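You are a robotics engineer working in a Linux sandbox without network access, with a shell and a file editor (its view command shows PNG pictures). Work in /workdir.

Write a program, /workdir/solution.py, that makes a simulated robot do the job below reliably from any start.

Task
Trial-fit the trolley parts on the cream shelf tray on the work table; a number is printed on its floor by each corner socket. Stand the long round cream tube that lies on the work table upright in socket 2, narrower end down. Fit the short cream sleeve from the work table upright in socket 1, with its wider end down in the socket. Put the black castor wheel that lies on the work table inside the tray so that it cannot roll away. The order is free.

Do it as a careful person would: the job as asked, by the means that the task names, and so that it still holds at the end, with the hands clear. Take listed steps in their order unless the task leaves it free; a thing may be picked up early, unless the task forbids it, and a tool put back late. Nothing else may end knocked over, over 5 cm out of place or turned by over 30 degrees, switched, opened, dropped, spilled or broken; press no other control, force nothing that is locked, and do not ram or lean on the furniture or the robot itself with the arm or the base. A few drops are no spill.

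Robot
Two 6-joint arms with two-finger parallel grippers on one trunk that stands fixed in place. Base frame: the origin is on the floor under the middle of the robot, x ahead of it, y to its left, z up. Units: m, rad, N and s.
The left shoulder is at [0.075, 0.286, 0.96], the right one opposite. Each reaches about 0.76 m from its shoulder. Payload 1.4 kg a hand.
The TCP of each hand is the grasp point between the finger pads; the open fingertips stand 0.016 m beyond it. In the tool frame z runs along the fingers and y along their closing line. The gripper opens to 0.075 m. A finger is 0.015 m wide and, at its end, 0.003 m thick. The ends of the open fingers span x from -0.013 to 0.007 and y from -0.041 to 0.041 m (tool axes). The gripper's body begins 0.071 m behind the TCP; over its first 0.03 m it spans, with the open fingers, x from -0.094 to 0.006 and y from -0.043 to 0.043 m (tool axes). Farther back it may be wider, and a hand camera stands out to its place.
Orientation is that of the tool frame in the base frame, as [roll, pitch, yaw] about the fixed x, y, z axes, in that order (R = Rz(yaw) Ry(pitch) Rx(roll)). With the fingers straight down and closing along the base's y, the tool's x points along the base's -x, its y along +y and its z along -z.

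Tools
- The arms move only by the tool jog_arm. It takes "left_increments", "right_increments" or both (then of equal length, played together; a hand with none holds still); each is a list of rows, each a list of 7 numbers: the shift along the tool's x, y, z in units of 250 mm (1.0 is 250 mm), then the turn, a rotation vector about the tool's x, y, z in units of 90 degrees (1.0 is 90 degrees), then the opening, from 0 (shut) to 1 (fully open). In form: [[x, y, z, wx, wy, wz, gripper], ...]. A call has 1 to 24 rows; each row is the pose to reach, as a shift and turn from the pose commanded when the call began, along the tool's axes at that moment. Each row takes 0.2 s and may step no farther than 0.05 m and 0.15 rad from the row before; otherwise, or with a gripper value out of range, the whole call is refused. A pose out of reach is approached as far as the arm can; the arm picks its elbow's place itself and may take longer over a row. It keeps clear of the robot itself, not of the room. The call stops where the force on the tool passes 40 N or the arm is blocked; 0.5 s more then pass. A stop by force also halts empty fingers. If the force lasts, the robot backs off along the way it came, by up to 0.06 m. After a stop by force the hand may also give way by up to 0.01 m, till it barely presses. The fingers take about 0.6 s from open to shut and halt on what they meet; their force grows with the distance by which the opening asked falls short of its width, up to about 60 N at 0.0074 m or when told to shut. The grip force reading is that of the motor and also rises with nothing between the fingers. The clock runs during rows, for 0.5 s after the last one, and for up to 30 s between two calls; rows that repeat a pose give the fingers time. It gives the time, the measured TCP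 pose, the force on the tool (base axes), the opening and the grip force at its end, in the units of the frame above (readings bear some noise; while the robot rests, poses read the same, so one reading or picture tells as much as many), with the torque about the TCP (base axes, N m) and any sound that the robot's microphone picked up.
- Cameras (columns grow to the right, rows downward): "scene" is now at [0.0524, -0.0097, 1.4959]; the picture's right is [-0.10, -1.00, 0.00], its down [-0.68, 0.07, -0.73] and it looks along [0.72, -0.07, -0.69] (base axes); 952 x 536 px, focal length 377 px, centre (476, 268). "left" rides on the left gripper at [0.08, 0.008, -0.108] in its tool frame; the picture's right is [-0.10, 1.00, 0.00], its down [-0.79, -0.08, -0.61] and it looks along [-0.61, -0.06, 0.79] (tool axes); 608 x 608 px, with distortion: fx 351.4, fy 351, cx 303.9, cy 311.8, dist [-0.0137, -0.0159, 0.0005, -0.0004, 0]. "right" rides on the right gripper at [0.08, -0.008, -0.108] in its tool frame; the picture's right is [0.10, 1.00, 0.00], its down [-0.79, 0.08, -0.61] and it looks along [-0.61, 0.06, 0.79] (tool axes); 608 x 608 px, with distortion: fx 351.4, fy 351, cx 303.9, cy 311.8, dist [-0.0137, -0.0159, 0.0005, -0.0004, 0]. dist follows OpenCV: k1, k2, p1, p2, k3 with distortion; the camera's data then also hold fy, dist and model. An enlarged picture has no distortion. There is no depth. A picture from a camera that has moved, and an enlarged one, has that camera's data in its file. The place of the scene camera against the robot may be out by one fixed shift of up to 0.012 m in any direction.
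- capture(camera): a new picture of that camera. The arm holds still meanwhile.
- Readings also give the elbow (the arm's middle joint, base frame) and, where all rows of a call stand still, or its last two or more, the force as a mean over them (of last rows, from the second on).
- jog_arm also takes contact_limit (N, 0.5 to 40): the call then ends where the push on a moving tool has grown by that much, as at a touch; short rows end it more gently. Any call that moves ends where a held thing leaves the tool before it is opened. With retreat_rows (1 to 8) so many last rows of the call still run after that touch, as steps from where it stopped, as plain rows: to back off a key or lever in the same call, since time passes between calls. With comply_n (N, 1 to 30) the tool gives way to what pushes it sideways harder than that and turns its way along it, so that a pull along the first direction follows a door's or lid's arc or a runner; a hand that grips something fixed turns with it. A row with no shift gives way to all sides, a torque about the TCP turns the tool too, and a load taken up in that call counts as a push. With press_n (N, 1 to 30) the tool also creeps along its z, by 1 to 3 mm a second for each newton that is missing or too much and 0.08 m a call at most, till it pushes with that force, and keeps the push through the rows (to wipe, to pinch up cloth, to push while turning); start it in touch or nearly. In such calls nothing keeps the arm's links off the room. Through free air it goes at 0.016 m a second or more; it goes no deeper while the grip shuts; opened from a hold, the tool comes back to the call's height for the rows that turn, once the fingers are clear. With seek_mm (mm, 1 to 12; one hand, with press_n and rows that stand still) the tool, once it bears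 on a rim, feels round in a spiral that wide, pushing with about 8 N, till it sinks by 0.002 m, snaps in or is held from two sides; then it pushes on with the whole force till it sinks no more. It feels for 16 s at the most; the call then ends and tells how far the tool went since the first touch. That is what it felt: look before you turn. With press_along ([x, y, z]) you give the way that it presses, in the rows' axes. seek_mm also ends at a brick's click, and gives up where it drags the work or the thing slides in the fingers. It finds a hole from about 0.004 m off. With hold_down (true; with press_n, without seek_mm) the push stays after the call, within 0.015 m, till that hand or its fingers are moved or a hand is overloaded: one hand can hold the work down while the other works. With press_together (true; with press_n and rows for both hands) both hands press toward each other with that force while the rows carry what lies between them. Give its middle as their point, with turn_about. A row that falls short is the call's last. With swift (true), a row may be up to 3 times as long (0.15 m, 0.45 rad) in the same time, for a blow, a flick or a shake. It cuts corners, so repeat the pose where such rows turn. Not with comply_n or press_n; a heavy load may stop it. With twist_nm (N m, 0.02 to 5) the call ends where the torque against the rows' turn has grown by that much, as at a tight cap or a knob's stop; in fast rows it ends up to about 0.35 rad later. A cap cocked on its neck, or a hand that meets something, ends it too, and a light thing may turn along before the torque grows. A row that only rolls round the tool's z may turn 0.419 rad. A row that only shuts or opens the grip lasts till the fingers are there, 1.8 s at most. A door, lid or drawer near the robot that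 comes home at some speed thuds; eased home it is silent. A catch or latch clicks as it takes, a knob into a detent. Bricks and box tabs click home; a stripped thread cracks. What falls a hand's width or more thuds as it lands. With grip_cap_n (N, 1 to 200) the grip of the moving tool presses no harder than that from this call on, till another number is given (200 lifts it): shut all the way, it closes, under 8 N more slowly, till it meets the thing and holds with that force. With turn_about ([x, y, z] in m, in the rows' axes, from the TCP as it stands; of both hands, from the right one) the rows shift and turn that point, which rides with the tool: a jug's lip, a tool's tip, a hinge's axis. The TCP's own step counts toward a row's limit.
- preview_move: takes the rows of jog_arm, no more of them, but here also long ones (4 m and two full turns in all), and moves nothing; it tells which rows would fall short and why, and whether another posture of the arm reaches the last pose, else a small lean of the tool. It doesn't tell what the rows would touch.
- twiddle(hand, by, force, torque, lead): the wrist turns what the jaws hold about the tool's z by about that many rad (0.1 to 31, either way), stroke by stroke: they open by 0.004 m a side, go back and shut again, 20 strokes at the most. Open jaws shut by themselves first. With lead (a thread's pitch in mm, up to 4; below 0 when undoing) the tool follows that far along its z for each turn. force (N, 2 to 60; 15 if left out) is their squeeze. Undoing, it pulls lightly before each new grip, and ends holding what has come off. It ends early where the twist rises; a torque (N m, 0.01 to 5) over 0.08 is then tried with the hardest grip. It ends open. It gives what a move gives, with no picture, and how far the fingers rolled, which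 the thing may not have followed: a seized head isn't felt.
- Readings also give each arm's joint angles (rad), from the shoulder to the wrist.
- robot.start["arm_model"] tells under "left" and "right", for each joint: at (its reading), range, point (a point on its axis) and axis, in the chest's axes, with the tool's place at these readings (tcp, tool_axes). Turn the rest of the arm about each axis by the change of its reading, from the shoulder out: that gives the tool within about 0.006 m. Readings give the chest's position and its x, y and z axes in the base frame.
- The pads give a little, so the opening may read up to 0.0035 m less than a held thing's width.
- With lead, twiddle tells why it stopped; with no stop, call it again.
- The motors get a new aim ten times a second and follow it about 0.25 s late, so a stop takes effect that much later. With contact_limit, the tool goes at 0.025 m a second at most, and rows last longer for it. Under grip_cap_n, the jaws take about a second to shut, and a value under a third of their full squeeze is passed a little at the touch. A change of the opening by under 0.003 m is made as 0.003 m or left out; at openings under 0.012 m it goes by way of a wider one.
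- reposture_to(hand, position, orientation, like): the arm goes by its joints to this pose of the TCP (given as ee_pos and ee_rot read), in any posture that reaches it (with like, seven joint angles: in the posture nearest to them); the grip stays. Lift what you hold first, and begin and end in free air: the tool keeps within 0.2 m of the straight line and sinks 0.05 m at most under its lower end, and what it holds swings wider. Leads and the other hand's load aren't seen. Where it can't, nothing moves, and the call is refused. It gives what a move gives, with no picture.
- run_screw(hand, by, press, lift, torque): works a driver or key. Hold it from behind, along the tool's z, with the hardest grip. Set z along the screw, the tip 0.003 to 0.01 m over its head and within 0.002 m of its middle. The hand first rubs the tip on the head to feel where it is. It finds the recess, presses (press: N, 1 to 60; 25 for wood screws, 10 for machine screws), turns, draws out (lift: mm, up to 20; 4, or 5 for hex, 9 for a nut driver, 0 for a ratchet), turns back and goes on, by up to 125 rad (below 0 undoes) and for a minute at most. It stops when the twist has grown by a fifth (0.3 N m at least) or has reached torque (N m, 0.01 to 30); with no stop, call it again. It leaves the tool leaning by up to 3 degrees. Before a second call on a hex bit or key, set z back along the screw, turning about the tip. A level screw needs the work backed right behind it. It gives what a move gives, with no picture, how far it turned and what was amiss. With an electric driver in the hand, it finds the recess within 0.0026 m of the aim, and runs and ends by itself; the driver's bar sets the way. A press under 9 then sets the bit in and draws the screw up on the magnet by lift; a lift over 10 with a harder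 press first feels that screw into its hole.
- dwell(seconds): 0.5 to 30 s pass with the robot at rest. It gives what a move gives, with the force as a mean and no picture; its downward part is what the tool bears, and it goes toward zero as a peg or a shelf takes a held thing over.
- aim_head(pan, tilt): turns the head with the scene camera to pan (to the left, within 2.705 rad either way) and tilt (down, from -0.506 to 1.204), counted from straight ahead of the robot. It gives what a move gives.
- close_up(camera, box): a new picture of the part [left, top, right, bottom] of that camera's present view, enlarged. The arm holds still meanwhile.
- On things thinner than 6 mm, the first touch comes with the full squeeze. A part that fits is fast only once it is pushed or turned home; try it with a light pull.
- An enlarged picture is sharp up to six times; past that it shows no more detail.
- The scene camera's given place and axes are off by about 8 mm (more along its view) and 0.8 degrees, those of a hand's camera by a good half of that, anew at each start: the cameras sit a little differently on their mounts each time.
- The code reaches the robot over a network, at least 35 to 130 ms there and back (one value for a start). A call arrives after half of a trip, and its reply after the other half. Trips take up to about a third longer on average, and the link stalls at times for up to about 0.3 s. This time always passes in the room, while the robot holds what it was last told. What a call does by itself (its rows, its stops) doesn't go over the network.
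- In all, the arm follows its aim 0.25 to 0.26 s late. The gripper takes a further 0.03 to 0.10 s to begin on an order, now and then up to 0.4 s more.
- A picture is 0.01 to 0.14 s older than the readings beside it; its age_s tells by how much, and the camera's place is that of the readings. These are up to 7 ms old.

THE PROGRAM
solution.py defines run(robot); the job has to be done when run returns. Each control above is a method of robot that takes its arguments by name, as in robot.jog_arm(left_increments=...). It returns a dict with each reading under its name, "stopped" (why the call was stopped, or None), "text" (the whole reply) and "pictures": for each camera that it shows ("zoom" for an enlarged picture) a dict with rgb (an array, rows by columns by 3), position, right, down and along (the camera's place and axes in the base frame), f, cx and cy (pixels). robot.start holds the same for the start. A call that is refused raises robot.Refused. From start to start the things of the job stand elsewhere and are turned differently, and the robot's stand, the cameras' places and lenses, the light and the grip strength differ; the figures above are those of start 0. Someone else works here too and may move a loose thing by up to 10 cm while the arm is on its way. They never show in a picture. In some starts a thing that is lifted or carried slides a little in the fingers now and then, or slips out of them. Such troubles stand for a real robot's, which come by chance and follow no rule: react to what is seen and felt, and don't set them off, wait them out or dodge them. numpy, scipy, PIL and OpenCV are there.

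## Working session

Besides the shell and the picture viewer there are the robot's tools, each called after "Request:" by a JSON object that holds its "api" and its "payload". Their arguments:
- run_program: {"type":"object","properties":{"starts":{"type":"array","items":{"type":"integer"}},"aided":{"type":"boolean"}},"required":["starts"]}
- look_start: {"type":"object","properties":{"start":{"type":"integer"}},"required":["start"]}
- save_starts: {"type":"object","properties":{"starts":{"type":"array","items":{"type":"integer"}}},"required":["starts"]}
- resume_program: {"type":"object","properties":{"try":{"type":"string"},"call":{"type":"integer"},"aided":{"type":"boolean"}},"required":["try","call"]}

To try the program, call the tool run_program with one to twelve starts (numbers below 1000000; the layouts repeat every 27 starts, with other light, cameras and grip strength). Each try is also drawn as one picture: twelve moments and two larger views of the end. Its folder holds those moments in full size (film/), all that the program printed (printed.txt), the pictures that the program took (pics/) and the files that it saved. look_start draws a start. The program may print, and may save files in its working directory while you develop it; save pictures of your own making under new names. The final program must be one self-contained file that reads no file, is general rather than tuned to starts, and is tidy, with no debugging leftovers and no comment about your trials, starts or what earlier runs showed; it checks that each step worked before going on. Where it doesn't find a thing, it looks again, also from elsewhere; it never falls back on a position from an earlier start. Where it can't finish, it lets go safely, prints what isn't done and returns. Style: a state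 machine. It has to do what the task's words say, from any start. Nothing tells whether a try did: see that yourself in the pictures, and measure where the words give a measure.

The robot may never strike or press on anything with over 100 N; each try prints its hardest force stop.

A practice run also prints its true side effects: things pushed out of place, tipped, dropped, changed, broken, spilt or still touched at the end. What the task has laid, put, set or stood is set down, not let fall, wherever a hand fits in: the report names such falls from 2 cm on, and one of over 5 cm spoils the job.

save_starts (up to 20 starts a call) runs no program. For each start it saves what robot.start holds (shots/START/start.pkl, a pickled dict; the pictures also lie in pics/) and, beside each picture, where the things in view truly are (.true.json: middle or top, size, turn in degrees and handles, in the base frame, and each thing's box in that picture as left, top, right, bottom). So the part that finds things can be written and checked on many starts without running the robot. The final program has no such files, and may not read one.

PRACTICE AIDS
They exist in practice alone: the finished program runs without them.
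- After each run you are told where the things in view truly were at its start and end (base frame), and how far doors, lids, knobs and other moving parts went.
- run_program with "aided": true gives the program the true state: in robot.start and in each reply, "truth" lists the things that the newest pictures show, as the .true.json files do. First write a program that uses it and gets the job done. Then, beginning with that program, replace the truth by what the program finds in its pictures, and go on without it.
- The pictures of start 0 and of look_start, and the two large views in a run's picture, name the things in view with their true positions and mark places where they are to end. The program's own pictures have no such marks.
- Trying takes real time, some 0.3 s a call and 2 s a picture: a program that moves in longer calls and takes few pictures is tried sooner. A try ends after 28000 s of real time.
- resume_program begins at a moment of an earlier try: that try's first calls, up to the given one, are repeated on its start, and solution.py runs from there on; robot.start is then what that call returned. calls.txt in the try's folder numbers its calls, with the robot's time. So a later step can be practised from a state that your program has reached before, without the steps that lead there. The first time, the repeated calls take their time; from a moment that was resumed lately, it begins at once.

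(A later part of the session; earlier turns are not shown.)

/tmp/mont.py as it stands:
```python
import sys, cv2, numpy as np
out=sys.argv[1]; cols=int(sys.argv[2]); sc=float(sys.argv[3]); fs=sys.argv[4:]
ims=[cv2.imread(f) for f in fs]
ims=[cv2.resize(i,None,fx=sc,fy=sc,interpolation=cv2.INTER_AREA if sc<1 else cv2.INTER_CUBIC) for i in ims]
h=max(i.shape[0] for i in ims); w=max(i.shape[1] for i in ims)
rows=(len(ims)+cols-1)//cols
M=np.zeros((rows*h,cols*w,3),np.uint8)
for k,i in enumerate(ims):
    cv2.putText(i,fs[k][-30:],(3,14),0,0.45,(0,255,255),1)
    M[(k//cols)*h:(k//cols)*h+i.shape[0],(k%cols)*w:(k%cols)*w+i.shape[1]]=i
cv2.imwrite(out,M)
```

```bash
cd /workdir && cat runs/015_start12/log.txt | cut -c1-230
```

```text
[0] calib left ([-1.1, -0.9, 6.6], 0.8)
[0] calib right ([5.5, 4.4, -5.3], 0.74)
[0] == SURVEY
[12].    cand castor wheel [(0.72, np.True_), (0.69, np.True_)]
[14].    cand long tube [(0.78, np.True_), (0.78, np.True_)]
[15].    cand short sleeve [(0.73, np.True_), (0.53, np.True_)]
[15] tray [628.6, 174.9, 805.0] -8.7 0.86 {1: 0, 2: 1, 3: 2, 4: 3} pulled [0.0, 0.0, 0.0] true [0.635, 0.168, 0.771]
[15]    castor wheel [264.1, -297.6, 788.5] q 0.72 lean 26.0 head 32.9 err [-3.9, 7.4, -0.5] None  
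[15]    short sleeve [251.6, 390.8, 787.2] q 0.73 lean 0.2 head 65.7 err [-6.4, 6.8, 0.2] 0  [-176.2, 438.0, -44.8]
[15]    trolley post [445.2, -263.4, 777.9] q 0.78 lean 90.4 head -34.0 err [-6.8, 7.6, 0.9] 90  [-449.7, -71.2, -26.0]
[15] == CHOOSE
[15] move castor wheel right [0.   0.   0.52 0.3  1.  ] [530.0, 35.0, 792.0] False
[15] == PICK
[19]   sight Wheel (0.81, [4.6, -4.7, -4.7], [-3.5, 3.6, 2.0])
[19]   off 0.08 [1.8, -0.7, -3.3] [-0.5, -0.3, -0.8]
[21]   sight Wheel (0.83, [-0.8, -0.6, 1.1], [-3.1, 2.9, 1.8])
[21]   off 0.035 [-0.3, 0.2, 1.8] [-0.3, -0.1, 0.0]
[23]   sight Wheel (0.82, [-0.2, -0.6, -0.3], [-3.5, 1.8, 2.0])
[23]   off 0 [0.7, 0.0, -0.0] [0.0, -0.1, 0.6]
[25] == SET_DOWN
[31].    lower [26.8, 8.0, 6.0]
[32].    lower [26.8, 16.0, 16.3]
[33].    lower [26.8, 24.0, 19.9]
[34].    lower [26.8, 30.9, 20.3]
[34]   down [4.5, 3.2, -1.5] [0.3, 0.8, 2.8]
[34] == RELEASE
[35]   release castor wheel ([0.536, 0.036, 0.793], [-0.02, 0.06, 1.0])
[37]   released ([0.535, 0.037, 0.792], [0.0, 0.0, 1.0])
[38] == SURVEY
[48].    cand castor wheel [(0.72, np.True_)]
[50].    cand long tube [(0.15, np.False_)]
[52].    cand long tube [(0.79, np.True_), (0.79, np.True_)]
[53].    cand short sleeve [(0.72, np.True_)]
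[53] tray [628.0, 175.8, 805.0] -8.8 0.87 {1: 0, 2: 1, 3: 2, 4: 3} pulled [-0.6, 0.8, 0.0] true [0.634, 0.169, 0.771]
[53]    castor wheel [529.2, 44.1, 794.1] q 0.72 lean 2.5 head 159.7 err [-5.8, 7.1, 2.1] None DONE 
[53]    short sleeve [251.5, 390.7, 787.3] q 0.72 lean 0.3 head 57.5 err [-6.5, 6.7, 0.3] 0  [-175.2, 436.6, -44.7]
[53]    trolley post [498.3, -318.5, 779.1] q 0.79 lean 90.4 head -44.2 err [-7.7, 7.5, 1.1] 90  [-376.4, -103.5, -24.6]
[53] == CHOOSE
[53] move short sleeve left [0.05 0.01 0.61 0.   1.  ] [426.7, -46.0, 785.0] True
[53] == PICK
[57]   sight Round (0.79, [0.4, -7.3, -6.2], [0.1, -1.8, -0.1])
[57]   off 0.08 [5.2, -6.4, -5.7] [0.5, -2.0, 0.1]
[60]   sight Round (0.73, [-1.1, 2.2, 1.3], [-0.4, 0.7, 0.3])
[60]   off 0.035 [-3.3, -0.5, 0.4] [-0.1, 0.8, -0.2]
[63]   sight Round (0.77, [0.1, 1.6, -0.3], [-0.1, -0.7, 0.1])
[63]   off 0 [-0.4, 0.7, -2.5] [0.1, -0.8, -0.1]
[66]   held (0.82, [25.8, -0.5, 44.0], [0.1, 0.0, -0.0]) 0.0252
[66] == CARRY_TO_SOCKET
[66]   hold [120.0, 18.7] [-1.7, 2.9, 30.9]
[72]   held (0.73, [26.0, -0.4, 43.8], [-0.1, 0.0, 0.1]) 0.0252
[72]   sight Tray None
[72] TROUBLE the socket isn't where it was seen
[72] == RECOVER
[73] == SET_DOWN
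[76]   held (0.82, [25.9, -0.4, 44.2], [-0.1, 0.3, 0.1]) 0.0252
[79].    lower [27.0, 8.0, 7.5]
[80].    lower [27.0, 16.0, 15.0]
[81].    lower [27.0, 24.0, 17.1]
[82].    lower [27.0, 32.0, 18.0]
[82]   down [1.0, 1.5, 1.0] [-3.9, -3.3, 19.3]
[82] == RELEASE
[83]   release short sleeve ([0.361, 0.453, 0.788], 3)
[85]   released ([0.363, 0.452, 0.787], 0)
[86] == SURVEY
[96].    cand castor wheel [(0.7, np.True_)]
[98].    cand long tube [(0.8, np.True_)]
[99].    cand short sleeve [(0.69, np.True_)]
[99] tray [628.0, 175.8, 805.0] -8.8 0.86 {1: 0, 2: 1, 3: 2, 4: 3} pulled [-0.6, 0.8, 0.0] true [0.634, 0.169, 0.771]
[99]    castor wheel [529.6, 44.1, 793.0] q 0.7 lean 1.7 head 147.4 err [-5.4, 7.1, 1.0] None DONE 
[99]    short sleeve [356.3, 459.3, 787.3] q 0.69 lean 0.2 head 37.0 err [-6.7, 7.3, 0.3] 0  [-70.4, 505.2, -44.7]
[99]    trolley post [498.2, -318.5, 779.2] q 0.8 lean 90.4 head -44.2 err [-7.8, 7.5, 1.2] 90  [-376.5, -103.5, -24.5]
[99] == CHOOSE
[99] move short sleeve left [0.05 0.01 0.61 0.   1.  ] [426.7, -46.0, 785.0] True
[99] == PICK
[103]   sight Round (0.77, [1.5, -2.5, -8.2], [-2.2, 3.5, 1.5])
[103]   off 0.08 [-4.5, -7.3, -5.5] [-2.6, 2.8, 1.5]
[107]   sight Round (0.74, [1.6, 1.3, 1.9], [0.4, -1.1, -0.3])
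[107]   off 0.035 [4.1, 2.7, 2.0] [0.7, -1.3, -0.6]
[110]   sight Round (0.76, [-0.3, 0.6, 2.3], [-0.1, -2.1, 0.0])
[110]   off 0 [2.6, 0.3, 0.8] [-0.2, -1.9, 0.0]
[113]   held (0.81, [26.9, -0.5, 47.4], [0.2, 0.1, -0.1]) 0.0252
[113] == CARRY_TO_SOCKET
[113]   hold [114.7, 21.9] [-1.6, 3.1, 34.3]
[117]   held (0.74, [26.9, -0.5, 47.1], [-0.1, -0.3, 0.1]) 0.0252
[117]   sight Tray (0.96, [-27.3, -2.8, -33.8], [0.1, 4.5, -0.0])
[117]   miss [-26.2, 41.5, -11.5] [-3.9, -3.3, 0.0] skew [2.1, -2.9, -1.5] [2.8, -1.2, 1.6]
[117] == LINE_UP
[119]   held (0.75, [27.2, -0.4, 46.6], [0.2, 0.0, -0.1]) 0.0252
[119]   sight Tray (0.49, [10.5, 0.0, 23.3], [0.2, 1.9, -0.1])
[119]   miss [-5.3, 4.2, 40.4] [-1.7, -0.8, 0.0] skew [1.9, -4.8, -1.4] [0.5, 0.4, 1.6]
[121]   held (0.75, [27.4, -0.5, 46.5], [0.0, 0.2, -0.0]) 0.0252
[121]   sight Tray (0.86, [-0.5, 0.4, 19.4], [-0.9, -4.6, 0.6])
[121]   miss [-4.8, 6.6, 26.5] [3.0, 3.7, -0.0] skew [2.9, -0.2, -1.9] [0.0, -0.6, 1.4]
[123]   held (0.77, [27.4, -0.5, 46.2], [0.0, -0.1, -0.0]) 0.0252
[123]   sight Tray (0.83, [0.6, -0.2, -0.3], [-0.0, -0.8, 0.0])
[123]   miss [1.1, -0.5, 9.8] [3.6, 4.2, -0.0] skew [2.9, 0.6, -1.9] [-0.2, 1.5, 0.1]
[125]   held (0.75, [27.5, -0.5, 46.3], [-0.0, 0.1, 0.0]) 0.0252
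[125]   sight Tray (0.85, [-0.3, -0.0, -1.2], [-0.1, 0.1, 0.1])
[125]   miss [-0.3, 0.1, 3.5] [0.2, 0.4, -0.0] skew [3.1, 0.5, -2.0] [1.2, -1.6, 0.9]
[125]   hold [114.1, 21.4] [-1.1, 2.2, 33.8]
[125] == ENTER
[126].    lower [20.5, 8.0, 4.1]
[127].    lower [20.5, 16.0, 12.5]
[128].    lower [20.5, 24.0, 20.3]
[128]   entered [16.8] [-0.2, 0.7, 1.9]
[128] == PUSH_HOME
[129]   held (0.76, [27.9, -0.5, 46.0], [-0.1, 0.4, 0.1]) 0.0252
[129]   depth 0.85 [-0.1, 0.3, 15.7] by readings [-0.1, 0.0, 16.8] true (15.5, 0, [0.433, -0.053, 0.785])
[130]   pushed 8 [0.1, -0.2, -1.2] [0.1, 0.1, 0.1] [0.1, 1.4, 2.7]
[131]   held (0.73, [27.9, -0.5, 45.9], [-0.0, -0.0, 0.0]) 0.0252
[131]   depth 0.86 [0.4, 0.3, 16.7] by readings [-0.1, 0.1, 17.9] true (16.5, 0, [0.433, -0.053, 0.785])
[132]   pushed 12 [-0.2, 0.0, -3.1] [-0.0, -0.0, -0.1] [-1.6, 1.9, 5.1]
[133]   held (0.7, [27.6, -0.7, 46.3], [0.1, -0.0, -0.1]) 0.0252
[133]   depth 0.84 [-0.3, 0.1, 20.3] by readings [-0.6, 0.3, 21.2] true (19.5, 0, [0.433, -0.054, 0.785])
[133] == RELEASE
[134]   release short sleeve ([0.433, -0.054, 0.812], 0)
[136]   released ([0.433, -0.054, 0.812], 0)
[137] == SURVEY
[147].    cand castor wheel [(0.82, np.True_)]
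[149].    cand long tube [(0.81, np.True_)]
[150].    cand short sleeve [(0.72, np.True_)]
[150] tray [627.7, 175.4, 805.0] -8.8 0.8 {1: 0, 2: 1, 3: 2, 4: 3} pulled [-0.9, 0.4, 0.0] true [0.634, 0.168, 0.771]
[150]    castor wheel [530.1, 44.4, 792.5] q 0.82 lean 2.6 head -145.4 err [-3.9, 7.4, 0.5] None DONE 
[150]    short sleeve [426.1, -46.7, 811.8] q 0.72 lean 1.5 head 11.5 err [-6.9, 7.3, -0.2] 0 DONE [-1.2, -0.2, -20.2]
[150]    trolley post [498.3, -318.5, 779.1] q 0.81 lean 90.4 head -44.2 err [-7.7, 7.5, 1.1] 90  [-376.4, -103.3, -24.6]
[150] == CHOOSE
[150] move long tube right [0.06 0.   1.22 0.   1.  ] [752.8, -96.8, 785.0] True
[150] == PICK
[154]   sight Round (0.91, [-8.7, 6.0, -5.6], [-1.6, 0.9, 4.6])
[154]   off 0.08 [-10.6, 1.6, -1.7] [-2.0, 1.4, 4.7]
[156]   sight Round (0.91, [-1.9, 0.5, -0.6], [-0.1, -0.1, 0.3])
[156]   off 0.035 [-2.2, -1.8, 1.0] [-0.0, 0.4, 0.6]
[158]   sight Round (0.87, [0.6, 1.9, 0.7], [0.1, -0.2, -0.1])
[158]   off 0 [3.0, 3.6, 1.1] [0.1, -0.0, -0.2]
[160]   sight Round (0.91, [0.0, 0.0, -0.2], [0.1, 0.1, -0.2])
[160]   off 0 [0.2, -0.5, -0.3] [0.2, 0.1, -0.2]
[163]   held (0.86, [58.9, -1.0, 21.9], [0.0, -0.6, -0.1]) 0.0337
[163] == CARRY_TO_SOCKET
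[163]   hold [20.8, -2.3] [0.1, 0.6, 42.8]
[167]   held (0.88, [58.8, -0.9, 21.8], [-0.0, -0.3, 0.1]) 0.0337
[167]   sight Tray (0.88, [-3.8, -7.6, 6.0], [-0.1, -0.6, 0.2])
[167]   miss [-56.2, 1.5, 31.3] [0.1, 0.1, -0.0] skew [1.7, -0.2, -4.8] [0.1, -0.3, 0.9]
[167] == LINE_UP
[169]   held (0.9, [58.8, -0.9, 21.9], [-0.0, -0.1, 0.1]) 0.0337
[169]   sight Tray (0.86, [-0.7, -2.2, -0.4], [0.0, 0.0, -0.1])
[169]   miss [-1.5, 4.9, 15.5] [-0.1, -0.0, 0.0] skew [1.7, -0.2, -4.7] [-4.0, -0.9, 1.4]
[171]   held (0.87, [58.9, -0.9, 21.7], [0.0, 0.4, -0.1]) 0.0337
[171]   sight Tray (0.84, [-0.5, -0.1, 0.1], [-0.0, -0.0, 0.0])
[171]   miss [-0.5, -0.3, 6.1] [-0.4, 0.5, 0.0] skew [1.7, -0.2, -4.7] [-0.2, 0.4, 0.7]
[171]   hold [20.4, -2.3] [0.3, 0.7, 42.8]
[171] == ENTER
[172].    lower [23.1, 8.0, 6.1]
[173].    lower [23.1, 16.0, 15.1]
[174].    lower [23.1, 24.0, 21.7]
[174]   entered [15.6] [-4.9, -1.0, 2.9]
[174] == PUSH_HOME
[175]   held (0.96, [59.3, -1.0, 21.2], [0.1, 0.8, -0.2]) 0.0337
[175]   depth 0.78 [-0.3, 0.5, 15.2] by readings [-0.7, 0.2, 15.8] true (15.0, 1, [0.76, -0.104, 0.785])
[176]   pushed 8 [1.7, 0.9, -1.3] [0.2, -0.7, 0.3] [-9.8, -0.9, 2.1]
[177]   held (0.95, [59.3, -1.0, 21.3], [-0.0, -0.0, 0.1]) 0.0337
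[177]   depth 0.76 [-0.0, 0.2, 16.8] by readings [-3.1, -0.6, 17.1] true (17.0, 0, [0.762, -0.103, 0.785])
[178]   pushed 12 [0.4, 0.3, -2.8] [0.2, -0.4, 0.1] [-8.7, -2.0, 1.5]
[179]   held (0.95, [59.4, -1.0, 21.0], [0.0, 0.2, -0.0]) 0.0337
[179]   depth 0.77 [0.4, 0.2, 20.0] by readings [-3.6, -1.0, 19.9] true (19.0, 0, [0.763, -0.103, 0.785])
[179] == RELEASE
[180]   release long tube ([0.763, -0.103, 0.956], 0)
[182]   released ([0.763, -0.103, 0.956], 0)
[183] == SURVEY
[194].    cand castor wheel [(0.82, np.True_)]
[196].    cand long tube [(0.81, np.True_)]
[197].    cand short sleeve [(0.35, np.True_)]
[198].    cand short sleeve [(0.52, np.False_), (0.46, np.False_)]
[199].    cand short sleeve [(0.4, np.True_), (0.33, np.True_)]
[200].    cand short sleeve [(0.43, np.True_), (0.37, np.True_)]
[201].    cand short sleeve [(0.35, np.True_), (0.33, np.True_)]
[202].    cand short sleeve [(0.55, np.True_), (0.21, np.True_)]
[203].    cand short sleeve [(0.67, np.True_)]
[203] tray [629.6, 175.4, 805.0] -8.4 0.72 {1: 0, 2: 1, 3: 2, 4: 3} pulled [1.0, 0.4, 0.0] true [0.636, 0.168, 0.771]
[203]    castor wheel [533.3, 43.9, 792.0] q 0.82 lean 2.9 head -144.4 err [-3.7, 7.9, -0.0] None DONE 
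[203]    short sleeve [429.3, -48.1, 811.9] q 0.67 lean 1.6 head 17.9 err [-6.7, 6.9, -0.1] 0 DONE [-1.3, -0.4, -20.1]
[203]    trolley post [754.0, -95.6, 956.9] q 0.81 lean 0.2 head 173.1 err [-9.0, 7.4, 0.9] 0 DONE [-1.7, 0.3, -18.1]
[203] == CHOOSE
[203] == FINISH
```

View /workdir/runs/015_start12/film.png

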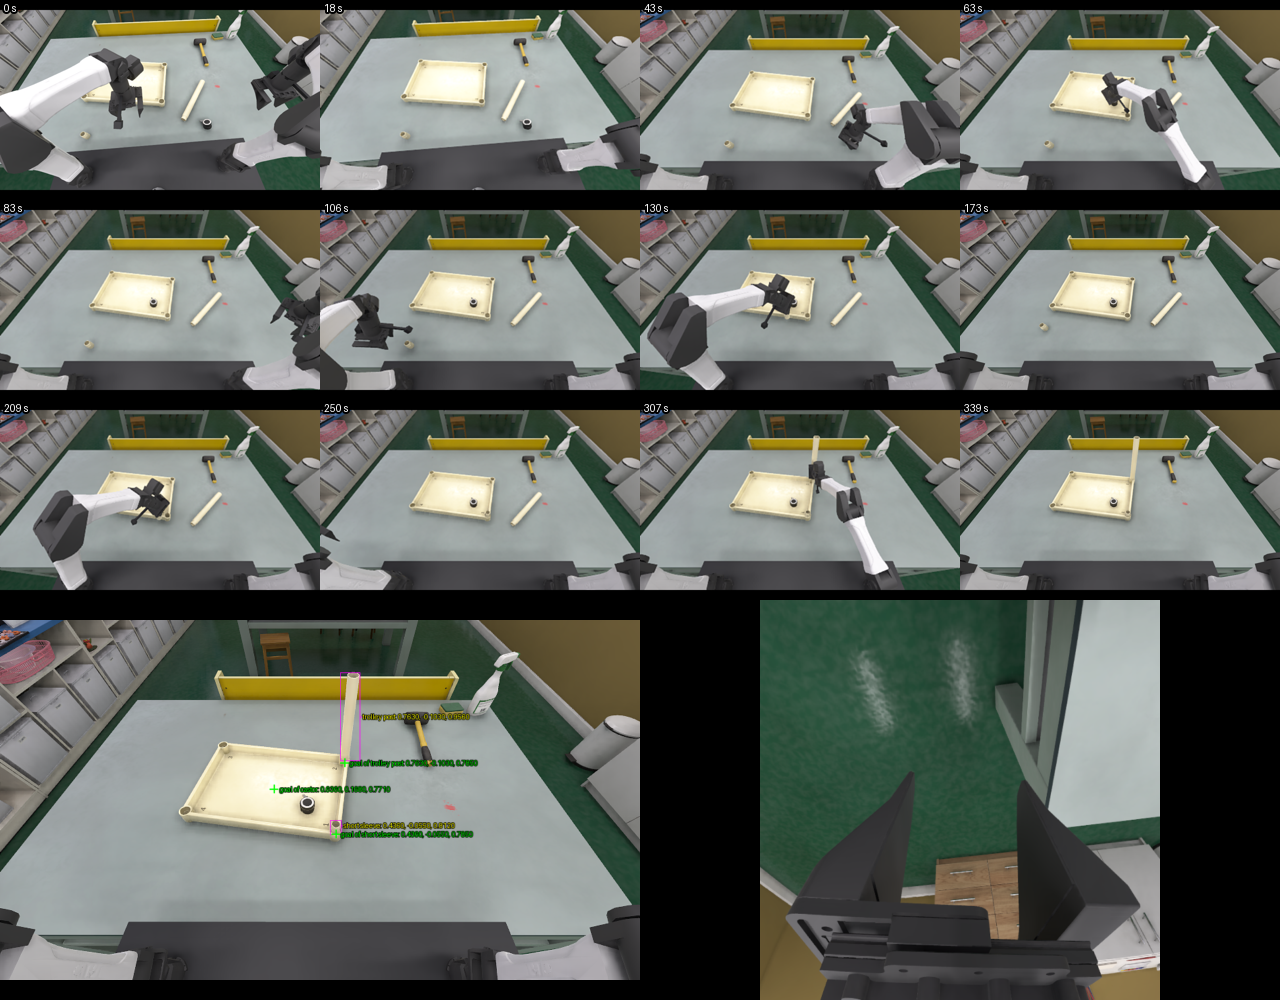

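```bash
cd /workdir && ls runs/015_start12/snap | tr '\n' ' '; python /tmp/mont.py /tmp/m.png 3 0.6 runs/015_start12/snap/072_*.jpg runs/015_start12/snap/117_*.jpg runs/015_start12/snap/119_*.jpg
```

```text
019_1.jpg 021_2.jpg 023_3.jpg 057_4.jpg 060_5.jpg 063_6.jpg 066_7.jpg 072_8.jpg 072_9.jpg 076_0.jpg 103_1.jpg 107_2.jpg 110_3.jpg 113_4.jpg 117_5.jpg 117_6.jpg 119_7.jpg 119_8.jpg 121_0.jpg 121_9.jpg 123_1.jpg 123_2.jpg 125_3.jpg 125_4.jpg 129_5.jpg 129_6.jpg 131_7.jpg 131_8.jpg 133_0.jpg 133_9.jpg 154_1.jpg 156_2.jpg 158_3.jpg 160_4.jpg 163_5.jpg 167_6.jpg 167_7.jpg 169_8.jpg 169_9.jpg 171_0.jpg 171_1.jpg 175_2.jpg 175_3.jpg 177_4.jpg 177_5.jpg 179_6.jpg 179_7.jpg 
```

View /tmp/m.png

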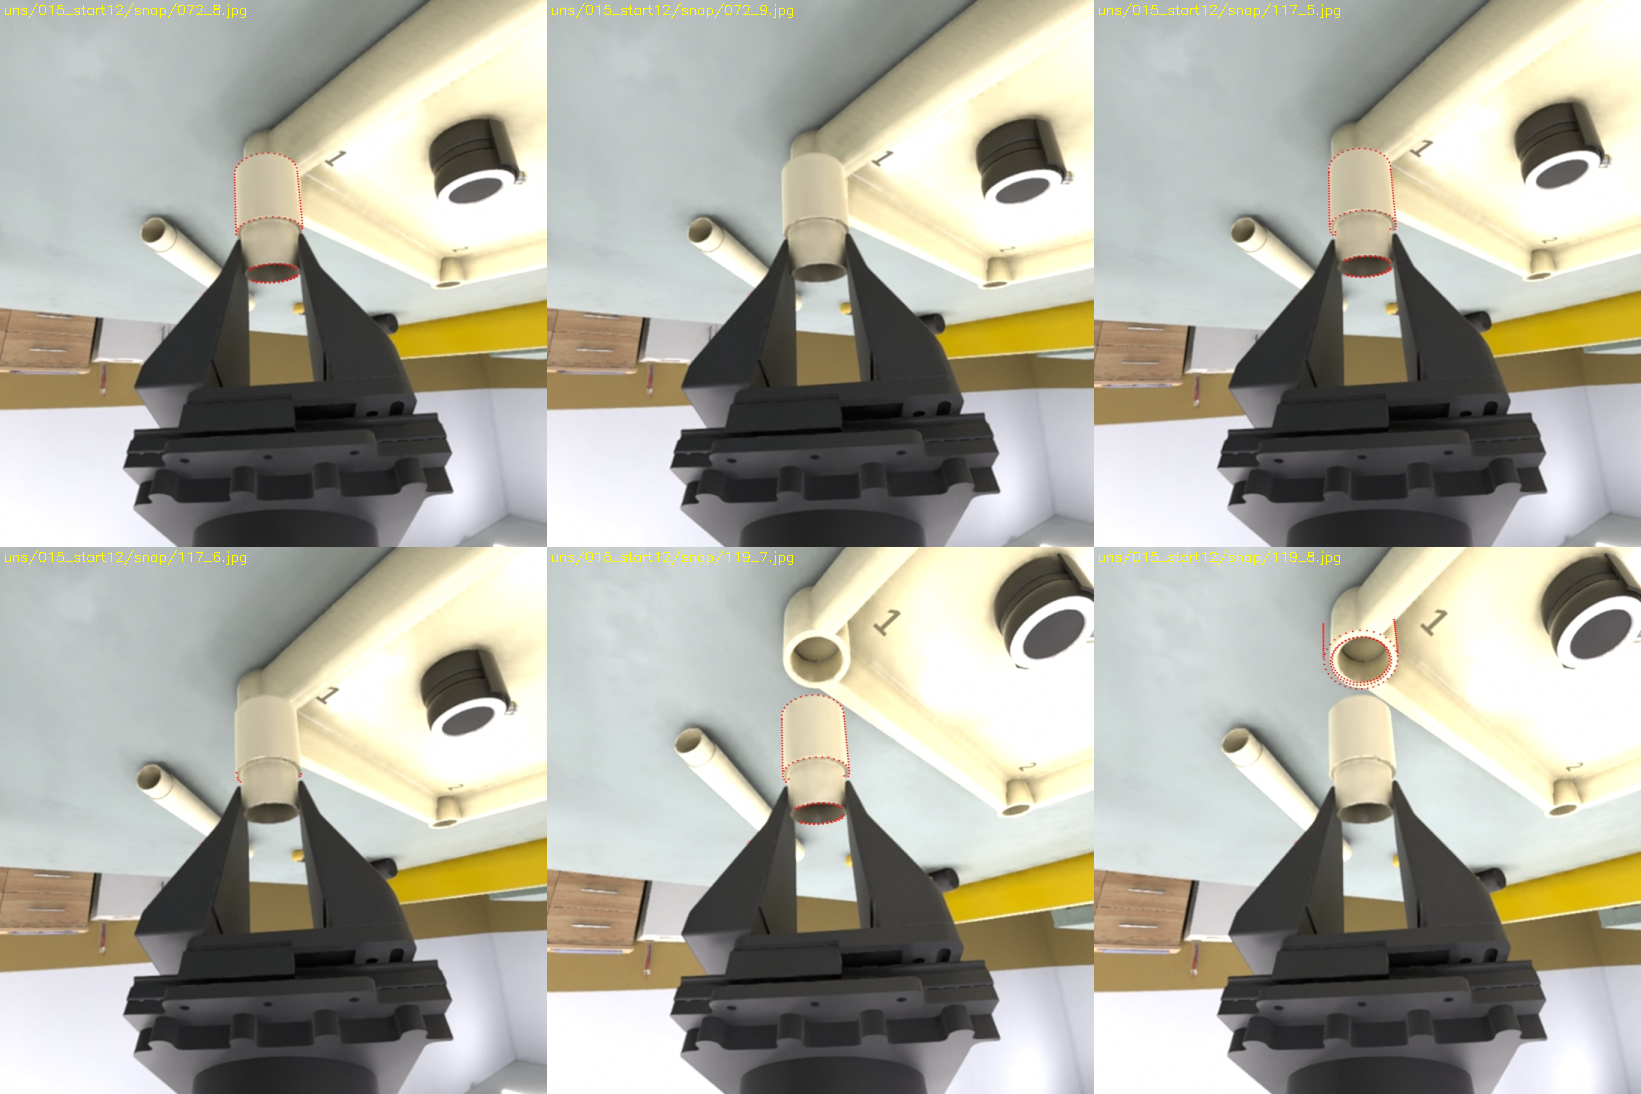

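```bash
cd /workdir && grep -v '^\[[0-9]*\]\.' runs/015_start22/log.txt | cut -c1-200 | sed -n 1,210p
```

```text
[0] calib left ([0.4, 2.4, -7.6], 0.85)
[0] calib right ([1.2, 5.0, -5.1], 0.78)
[0] == SURVEY
[19] tray [685.8, 38.1, 805.0] -88.7 0.87 {1: 0, 2: 1, 3: 2, 4: 3} pulled [0.0, 0.0, 0.0] true [0.678, 0.032, 0.771]
[19]    castor wheel [426.6, -347.1, 791.9] q 0.67 lean 27.2 head 32.1 err [8.6, 7.9, 2.9] None  
[19]    short sleeve [594.8, 297.1, 787.0] q 0.75 lean 0.2 head 13.3 err [7.8, 6.1, -0.0] 0  [162.7, 99.9, -45.0]
[19]    trolley post [609.0, -314.1, 778.2] q 0.82 lean 90.3 head -34.0 err [7.0, 6.9, 1.2] 90  [28.3, -86.5, -25.8]
[19] == CHOOSE
[19] move castor wheel right [0.   0.   0.52 0.3  1.  ] [530.0, -35.0, 792.0] False
[19] == PICK
[23]   sight Wheel (0.78, [6.5, -6.3, -1.0], [2.1, 0.0, -1.2])
[23]   off 0.08 [4.9, -7.2, 3.9] [-0.4, 0.2, -1.1]
[26]   sight Wheel (0.77, [4.5, -0.2, -0.4], [1.9, 0.4, -1.1])
[26]   off 0.035 [4.7, 0.7, -2.9] [0.1, -0.1, 0.2]
[29]   sight Wheel (0.78, [1.0, 2.0, -0.1], [1.9, -0.5, -1.1])
[29]   off 0 [0.6, 2.2, -1.8] [-0.1, 0.0, -0.2]
[31] TEXT t: 49.1
left_ee_pos: [0.0038, 0.5332, 1.0196]
left_ee_rot: [3.138, 0.098, -1.34]
left_contact_force: [0.3, -0.7, -0.2]
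left_ft_torque: [-0.01, 0.0, -0.01]
left_width: 0.075
left_gripper_force: 0.2
left_joint angles: [-1.805, -0.033, 0.0, 1.689, 1.389, 1.574, -0.003]
left_elbow: [0.0572, 0.3111, 1.2241]
right_ee_pos: [0.4143, -0.3601, 0.857]
right_ee_rot: [3.124, 0.031, -2.589]
right_contact_force: [-1.0, -1.0, -0.1]
right_ft_torque: [-0.01, -0.02, 0.01]
right_width: 0.0
right_gripper_force: 34.0
right_joint angles: [-0.108, 0.534, 0.0, 1.639, 0.956, 1.538, -0.661]
right_elbow: [0.213, -0.317, 
[31] TROUBLE the castor wheel left the fingers
[31] == RECOVER
[33] == SURVEY
[50] tray [685.8, 38.0, 805.0] -88.7 0.87 {1: 0, 2: 1, 3: 2, 4: 3} pulled [-0.0, -0.0, 0.0] true [0.678, 0.032, 0.771]
[50]    castor wheel [402.9, -392.3, 785.3] q 0.61 lean 89.3 head 63.6 err [9.9, 7.7, -0.7] None  
[50]    short sleeve [594.8, 297.1, 787.0] q 0.73 lean 0.2 head 4.4 err [7.8, 6.1, 0.0] 0  [162.7, 99.9, -45.0]
[50]    trolley post [609.0, -314.1, 778.3] q 0.82 lean 90.3 head -33.9 err [7.0, 6.9, 1.3] 90  [28.3, -86.4, -25.7]
[50] == CHOOSE
[50] move castor wheel right [0.   0.   0.52 0.3  1.  ] [530.0, -35.0, 792.0] False
[50] == PICK
[53]   sight Wheel (0.71, [-5.1, -9.2, -5.2], [-1.2, -0.2, -1.1])
[53]   off 0.08 [-3.2, -6.3, -5.1] [-0.6, 0.0, -0.5]
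[56]   sight Wheel (0.74, [4.5, -2.6, -2.8], [1.6, 0.3, 0.7])
[56]   off 0.035 [4.2, -3.3, -2.9] [0.0, 0.1, 0.2]
[58]   sight Wheel (0.75, [2.8, 0.1, -1.2], [1.7, 0.3, 0.9])
[58]   off 0 [4.2, 0.6, -1.3] [-0.1, 0.1, 0.2]
[61]   sight Wheel (0.76, [0.6, 0.1, -0.9], [1.9, 0.4, 1.0])
[61]   off 0 [-0.1, 0.8, -2.3] [0.0, -0.2, -0.1]
[63] == SET_DOWN
[73]   down [11.6, 7.1, 5.6] [1.4, 0.6, 11.9]
[73] == RELEASE
[74]   release castor wheel ([0.537, -0.042, 0.797], [0.47, -0.88, 0.0])
[76]   released ([0.515, -0.054, 0.797], [0.47, -0.88, 0.0])
[77] == SURVEY
[95] tray [656.7, 21.9, 805.0] -88.8 0.85 {1: 0, 2: 1, 3: 2, 4: 3} pulled [-0.0, -0.0, 0.0] true [0.649, 0.016, 0.771]
[95]    castor wheel [491.6, -61.8, 795.7] q 0.53 lean 88.7 head 116.3 err [5.6, 8.2, -1.3] None DONE 
[95]    short sleeve [594.6, 297.0, 787.3] q 0.75 lean 0.2 head 13.0 err [7.6, 6.0, 0.3] 0  [191.4, 115.6, -44.7]
[95]    trolley post [609.0, -314.1, 778.2] q 0.82 lean 90.3 head -33.9 err [7.0, 6.9, 1.2] 90  [57.7, -70.7, -25.9]
[95] == CHOOSE
[95] move short sleeve left [0.05 0.01 0.61 0.   1.  ] [403.1, 181.4, 785.0] True
[95] == PICK
[99]   sight Round (0.79, [4.6, -10.1, -8.0], [1.6, 2.5, -1.1])
[99]   off 0.08 [-2.8, -4.3, -3.3] [1.7, 2.2, -0.7]
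[103]   sight Round (0.75, [-0.6, -0.5, 3.2], [0.1, -2.7, -0.1])
[103]   off 0.035 [-0.4, -0.3, 0.9] [0.0, -3.2, -0.3]
[105]   sight Round (0.75, [1.1, -0.2, -0.9], [0.1, 0.1, -0.1])
[105]   off 0 [1.7, -0.4, 1.6] [0.2, 0.3, 0.1]
[108]   held (0.79, [28.4, -0.3, 47.4], [-0.1, 0.4, 0.0]) 0.0249
[108] == CARRY_TO_SOCKET
[108]   hold [9.2, 23.3] [2.4, 3.9, 35.1]
[114]   held (0.74, [28.5, -0.1, 47.5], [-0.2, 0.1, 0.2]) 0.0249
[114]   sight Tray (0.47, [-35.8, -33.8, -9.9], [0.1, -5.9, -0.1])
[114]   miss [67.8, 48.9, 23.0] [6.6, -3.6, 0.0] skew [-2.1, 6.0, 1.2] [2.1, -0.4, 0.4]
[114] == LINE_UP
[116]   held (0.8, [28.7, -0.1, 46.8], [0.4, -0.3, -0.3]) 0.0249
[116]   sight Tray (0.42, [-13.4, -13.0, 3.4], [-1.0, -1.5, 0.7])
[116] TROUBLE the socket isn't where it was seen
[116] == RECOVER
[117] == SET_DOWN
[120]   held (0.76, [28.4, -0.4, 47.4], [-0.0, 0.1, 0.0]) 0.0249
[125]   down [7.2, 2.5, 1.3] [-2.6, 0.1, 6.1]
[125] == RELEASE
[126]   release short sleeve ([0.575, 0.315, 0.789], 8)
[128]   released ([0.582, 0.315, 0.787], 0)
[129] == SURVEY
[147] tray [656.7, 21.9, 805.0] -88.8 0.85 {1: 0, 2: 1, 3: 2, 4: 3} pulled [-0.0, -0.0, 0.0] true [0.649, 0.016, 0.771]
[147]    castor wheel [492.0, -61.9, 795.1] q 0.54 lean 88.6 head 116.4 err [6.0, 8.1, -1.9] None DONE 
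[147]    short sleeve [590.0, 321.1, 787.0] q 0.74 lean 0.2 head 31.6 err [8.0, 6.1, 0.0] 0  [186.8, 139.6, -45.0]
[147]    trolley post [609.0, -314.1, 778.2] q 0.81 lean 90.3 head -33.9 err [7.0, 6.9, 1.2] 90  [57.7, -70.7, -25.9]
[147] == CHOOSE
[147] move short sleeve left [0.05 0.01 0.61 0.   1.  ] [403.1, 181.4, 785.0] True
[147] == PICK
[151]   sight Round (0.75, [14.3, -5.7, -8.1], [-0.0, 5.7, 0.1])
[151]   off 0.08 [5.3, -8.6, 1.2] [0.7, 6.1, -0.3]
[154]   sight Round (0.75, [1.4, -0.3, -1.3], [-0.1, 0.2, 0.1])
[154]   off 0.035 [3.0, 0.6, -2.0] [-0.4, 0.2, -0.1]
[157]   sight Round (0.72, [0.7, 0.1, -0.5], [0.1, -0.0, -0.1])
[157]   off 0 [0.9, 0.9, -0.8] [0.2, -0.0, -0.1]
[160]   held (0.78, [30.0, -0.5, 46.0], [0.0, 0.3, -0.0]) 0.0249
[160] == CARRY_TO_SOCKET
[160]   hold [10.6, 22.8] [1.2, 1.7, 34.9]
[166]   held (0.72, [30.3, -0.3, 45.5], [-0.1, -0.3, 0.1]) 0.0249
[166]   sight Tray (0.43, [-30.4, -30.3, -16.9], [-2.4, -1.8, 1.6])
[166] TROUBLE the socket isn't where it was seen
[166] == RECOVER
[167] == SET_DOWN
[170]   held (0.78, [30.5, -0.5, 45.6], [-0.0, 0.6, 0.0]) 0.0249
[176]   down [7.5, 1.6, 0.3] [-1.3, -0.3, 5.4]
[176] == RELEASE
[177]   release short sleeve ([0.572, 0.315, 0.788], 2)
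[179]   released ([0.573, 0.315, 0.787], 0)
[180] == SURVEY
[198] tray [656.7, 21.9, 805.0] -88.8 0.85 {1: 0, 2: 1, 3: 2, 4: 3} pulled [-0.0, -0.0, 0.0] true [0.649, 0.016, 0.771]
[198]    castor wheel [492.4, -61.9, 794.5] q 0.54 lean 88.6 head 116.4 err [6.4, 8.1, -2.5] None DONE 
[198]    short sleeve [580.6, 320.9, 787.2] q 0.77 lean 0.2 head -13.8 err [7.6, 5.9, 0.2] 0  [177.3, 139.5, -44.8]
[198]    trolley post [609.0, -314.1, 778.2] q 0.82 lean 90.3 head -33.9 err [7.0, 6.9, 1.2] 90  [57.7, -70.7, -25.9]
[198] == CHOOSE
[198] move short sleeve left [0.05 0.01 0.61 0.   1.  ] [403.2, 181.4, 785.0] True
[198] == PICK
[202]   sight Round (0.78, [1.8, -5.8, -3.7], [0.0, 0.1, -0.0])
[202]   off 0.08 [4.4, -13.7, 2.1] [1.0, 0.4, 0.5]
[205]   sight Round (0.77, [1.0, -0.5, -1.5], [0.1, -0.2, -0.1])
[205]   off 0.035 [-0.2, 0.8, -3.3] [0.0, -0.5, -0.2]
[207]   sight Round (0.73, [1.0, -0.2, -0.6], [-0.0, 0.1, 0.0])
[207]   off 0 [1.1, 0.2, 1.6] [0.1, 0.0, 0.0]
[210]   held (0.79, [29.8, -0.3, 48.2], [0.1, 0.3, -0.0]) 0.0249
[210] == CARRY_TO_SOCKET
[210]   hold [10.1, 24.8] [1.8, 3.0, 36.5]
[216]   held (0.73, [30.4, 0.2, 47.1], [-0.4, -0.2, 0.3]) 0.0249
[216]   sight Tray (0.97, [-5.5, 0.1, -9.4], [-2.6, 5.0, 1.8])
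[216]   miss [28.0, 42.2, 25.1] [-2.5, 4.1, 0.0] skew [0.6, -4.9, -0.4] [-1.3, 1.2, 1.7]
[216] == LINE_UP
[218]   held (0.75, [30.6, 0.1, 46.9], [0.1, 0.0, -0.1]) 0.0249
[218]   sight Tray (0.85, [-1.3, -4.2, 16.9], [1.5, -5.0, -1.0])
[218]   miss [7.0, 2.3, 25.3] [2.8, -3.2, 0.0] skew [-0.9, 0.1, 0.5] [1.7, 0.0, 0.6]
[220]   held (0.79, [30.7, 0.1, 46.8], [0.1, 0.0, -0.1]) 0.0249
[220]   sight Tray (0.85, [1.8, -0.7, -1.1], [-0.2, -0.9, 0.1])
[220]   miss [1.0, -1.2, 12.0] [1.9, -1.0, 0.0] skew [-0.7, 1.1, 0.4] [-1.3, 0.3, 2.5]
[222]   held (0.77, [30.7, 0.1, 46.8], [0.1, 0.0, -0.1]) 0.0249
[222]   sight Tray (0.83, [0.0, -0.2, 0.4], [-0.0, -0.4, 0.0])
[222]   miss [-0.5, 0.3, 8.7] [2.3, -0.9, 0.0] skew [-0.7, 1.4, 0.4] [0.6, -0.2, 1.4]
[224]   held (0.78, [30.7, 0.1, 46.8], [-0.0, 0.1, 0.0]) 0.0249
[224]   sight Tray (0.81, [-0.1, -0.1, -0.1], [0.2, 0.3, -0.2])
[224]   miss [-1.0, -0.2, 8.0] [-0.3, -0.3, 0.0] skew [-0.9, 1.1, 0.5] [0.6, 0.1, 1.6]
[224]   hold [10.7, 24.1] [0.9, 1.7, 35.9]
[224] == ENTER
[227]   entered [15.3] [-0.1, -0.3, 1.4]
[227] == PUSH_HOME
[228]   held (0.75, [30.3, 0.1, 47.2], [-0.0, -0.2, 0.0]) 0.0249
[228]   depth 0.82 [-0.6, 0.1, 15.3] by readings [-0.7, -0.1, 15.5] true (15.5, 1, [0.395, 0.175, 0.785])
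[229]   pushed 8 [-0.2, -0.4, -1.2] [-0.2, 0.1, 0.1] [-0.8, 0.5, 2.8]
[230]   held (0.79, [30.4, 0.0, 47.3], [0.0, 0.3, -0.0]) 0.0249
[230]   depth 0.84 [-0.6, 0.1, 16.3] by readings [-1.4, -0.3, 16.7] true (16.5, 1, [0.395, 0.175, 0.785])
[231]   pushed 12 [0.6, 0.0, -2.8] [-0.0, 0.1, 0.1] [2.3, -0.2, 3.9]
[232]   held (0.75, [30.6, -0.1, 47.1], [0.1, 0.5, -0.1]) 0.0249
[232]   depth 0.84 [-0.1, -0.2, 18.5] by readings [-0.9, -0.5, 19.5] true (18.5, 0, [0.395, 0.175, 0.785])
[233]   pushed 16 [0.6, 0.3, -1.9] [-0.1, -0.0, 0.1] [-0.8, -0.8, 3.6]
[234]   held (0.71, [31.0, -0.3, 46.7], [0.0, 0.3, -0.0]) 0.0249
[234]   depth 0.63 [0.6, 0.1, 21.2] by readings [0.1, -0.6, 21.3] true (20.5, 0, [0.395, 0.175, 0.785])
[234] == RELEASE
[235]   release short sleeve ([0.395, 0.175, 0.811], 0)
[237]   released ([0.395, 0.175, 0.811], 0)
[238] == SURVEY
[256] tray [656.6, 21.8, 805.0] -88.7 0.8 {1: 0, 2: 1, 3: 2, 4: 3} pulled [-0.1, -0.1, 0.0] true [0.649, 0.016, 0.771]
[256]    castor wheel [492.7, -62.1, 793.9] q 0.54 lean 88.6 head 116.4 err [6.7, 7.9, -3.1] None DONE 
[256]    short sleeve [401.7, 180.7, 812.8] q 0.74 lean 1.3 head 23.3 err [6.7, 5.7, 1.8] 0 DONE [-1.9, -0.9, -19.2]
[256]    trolley post [609.0, -314.1, 778.2] q 0.81 lean 90.3 head -33.9 err [7.0, 6.9, 1.2] 90  [57.7, -70.6, -25.9]
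[256] == CHOOSE
[256] move long tube right [0.15 0.   2.09 0.2  0.  ] [460.0, -245.0, 777.5] False
[256] == PICK
[260]   sight Round (0.96, [7.7, -8.0, -2.4], [-0.6, -3.1, -1.0])
[260]   off 0.08 [13.7, -2.9, -8.0] [-0.6, -3.1, -1.6]
[264]   sight Round (0.98, [-0.9, -2.4, -0.6], [0.1, 0.3, 0.2])
[264]   off 0.035 [-3.1, -1.7, -1.5] [0.0, 0.4, 0.2]
[268]   sight Round (0.99, [4.2, -1.2, -2.2], [-0.0, -0.1, -0.0])
[268]   off 0 [6.3, -2.0, -3.6] [0.1, 0.1, -0.1]
[271]   sight Round (0.98, [-7.5, 0.9, 3.5], [-0.1, -0.1, -0.2])
[271]   off 0 [-6.3, 0.9, 1.2] [0.3, 0.3, -0.5]
[275]   sight Round (0.98, [-1.3, -0.6, 1.9], [0.2, -0.0, 0.3])
[275]   off 0 [-3.2, -0.9, 2.8] [-0.1, -0.2, 0.4]
[277]   sight Round (0.99, [-3.2, -0.4, 1.4], [-0.1, 0.1, -0.1])
[277]   off 0 [-2.7, -1.1, 0.4] [0.1, 0.5, 0.0]
[280]   held (0.99, [127.5, 0.5, -74.0], [0.1, -0.2, 0.2]) 0.0337
[280] == SET_DOWN
[282]   held (0.98, [127.5, 0.5, -74.1], [-0.0, 0.0, -0.0]) 0.0337
[283] TEXT t: 408.0
left_ee_pos: [0.008, 0.5357, 1.0186]
left_ee_rot: [-3.115, 0.124, -1.337]
left_contact_force: [-0.3, 2.0, 2.1]
left_ft_torque: [0.02, -0.06, -0.03]
left_width: 0.0587
left_gripper_force: 0.1
left_joint angles: [-1.806, -0.052, 0.0, 1.709, 1.361, 1.545, -0.002]
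left_elbow: [0.0588, 0.3059, 1.2241]
right_ee_pos: [0.4609, -0.3943, 0.8167]
right_ee_rot: [3.117, 0.588, 1.574]
right_contact_force: [-0.3, -0.3, 2.2]
right_ft_torque: [0.09, 0.1, 0.05]
right_width: 0.0
right_gripper_force: 45.1
right_joint angles: [-0.096, 0.611, 0.0, 1.712, 0.723, 2.154, 1.435]
right_elbow: [0.2309, -0.317, 1
[283] TROUBLE the long tube left the fingers
[283] == RECOVER
[285] == SURVEY
[303] tray [656.6, 21.8, 805.0] -88.7 0.8 {1: 0, 2: 1, 3: 2, 4: 3} pulled [-0.1, -0.1, 0.0] true [0.649, 0.016, 0.771]
[303]    castor wheel [491.6, -61.9, 795.7] q 0.53 lean 88.7 head 116.3 err [5.6, 8.1, -1.3] None DONE 
```

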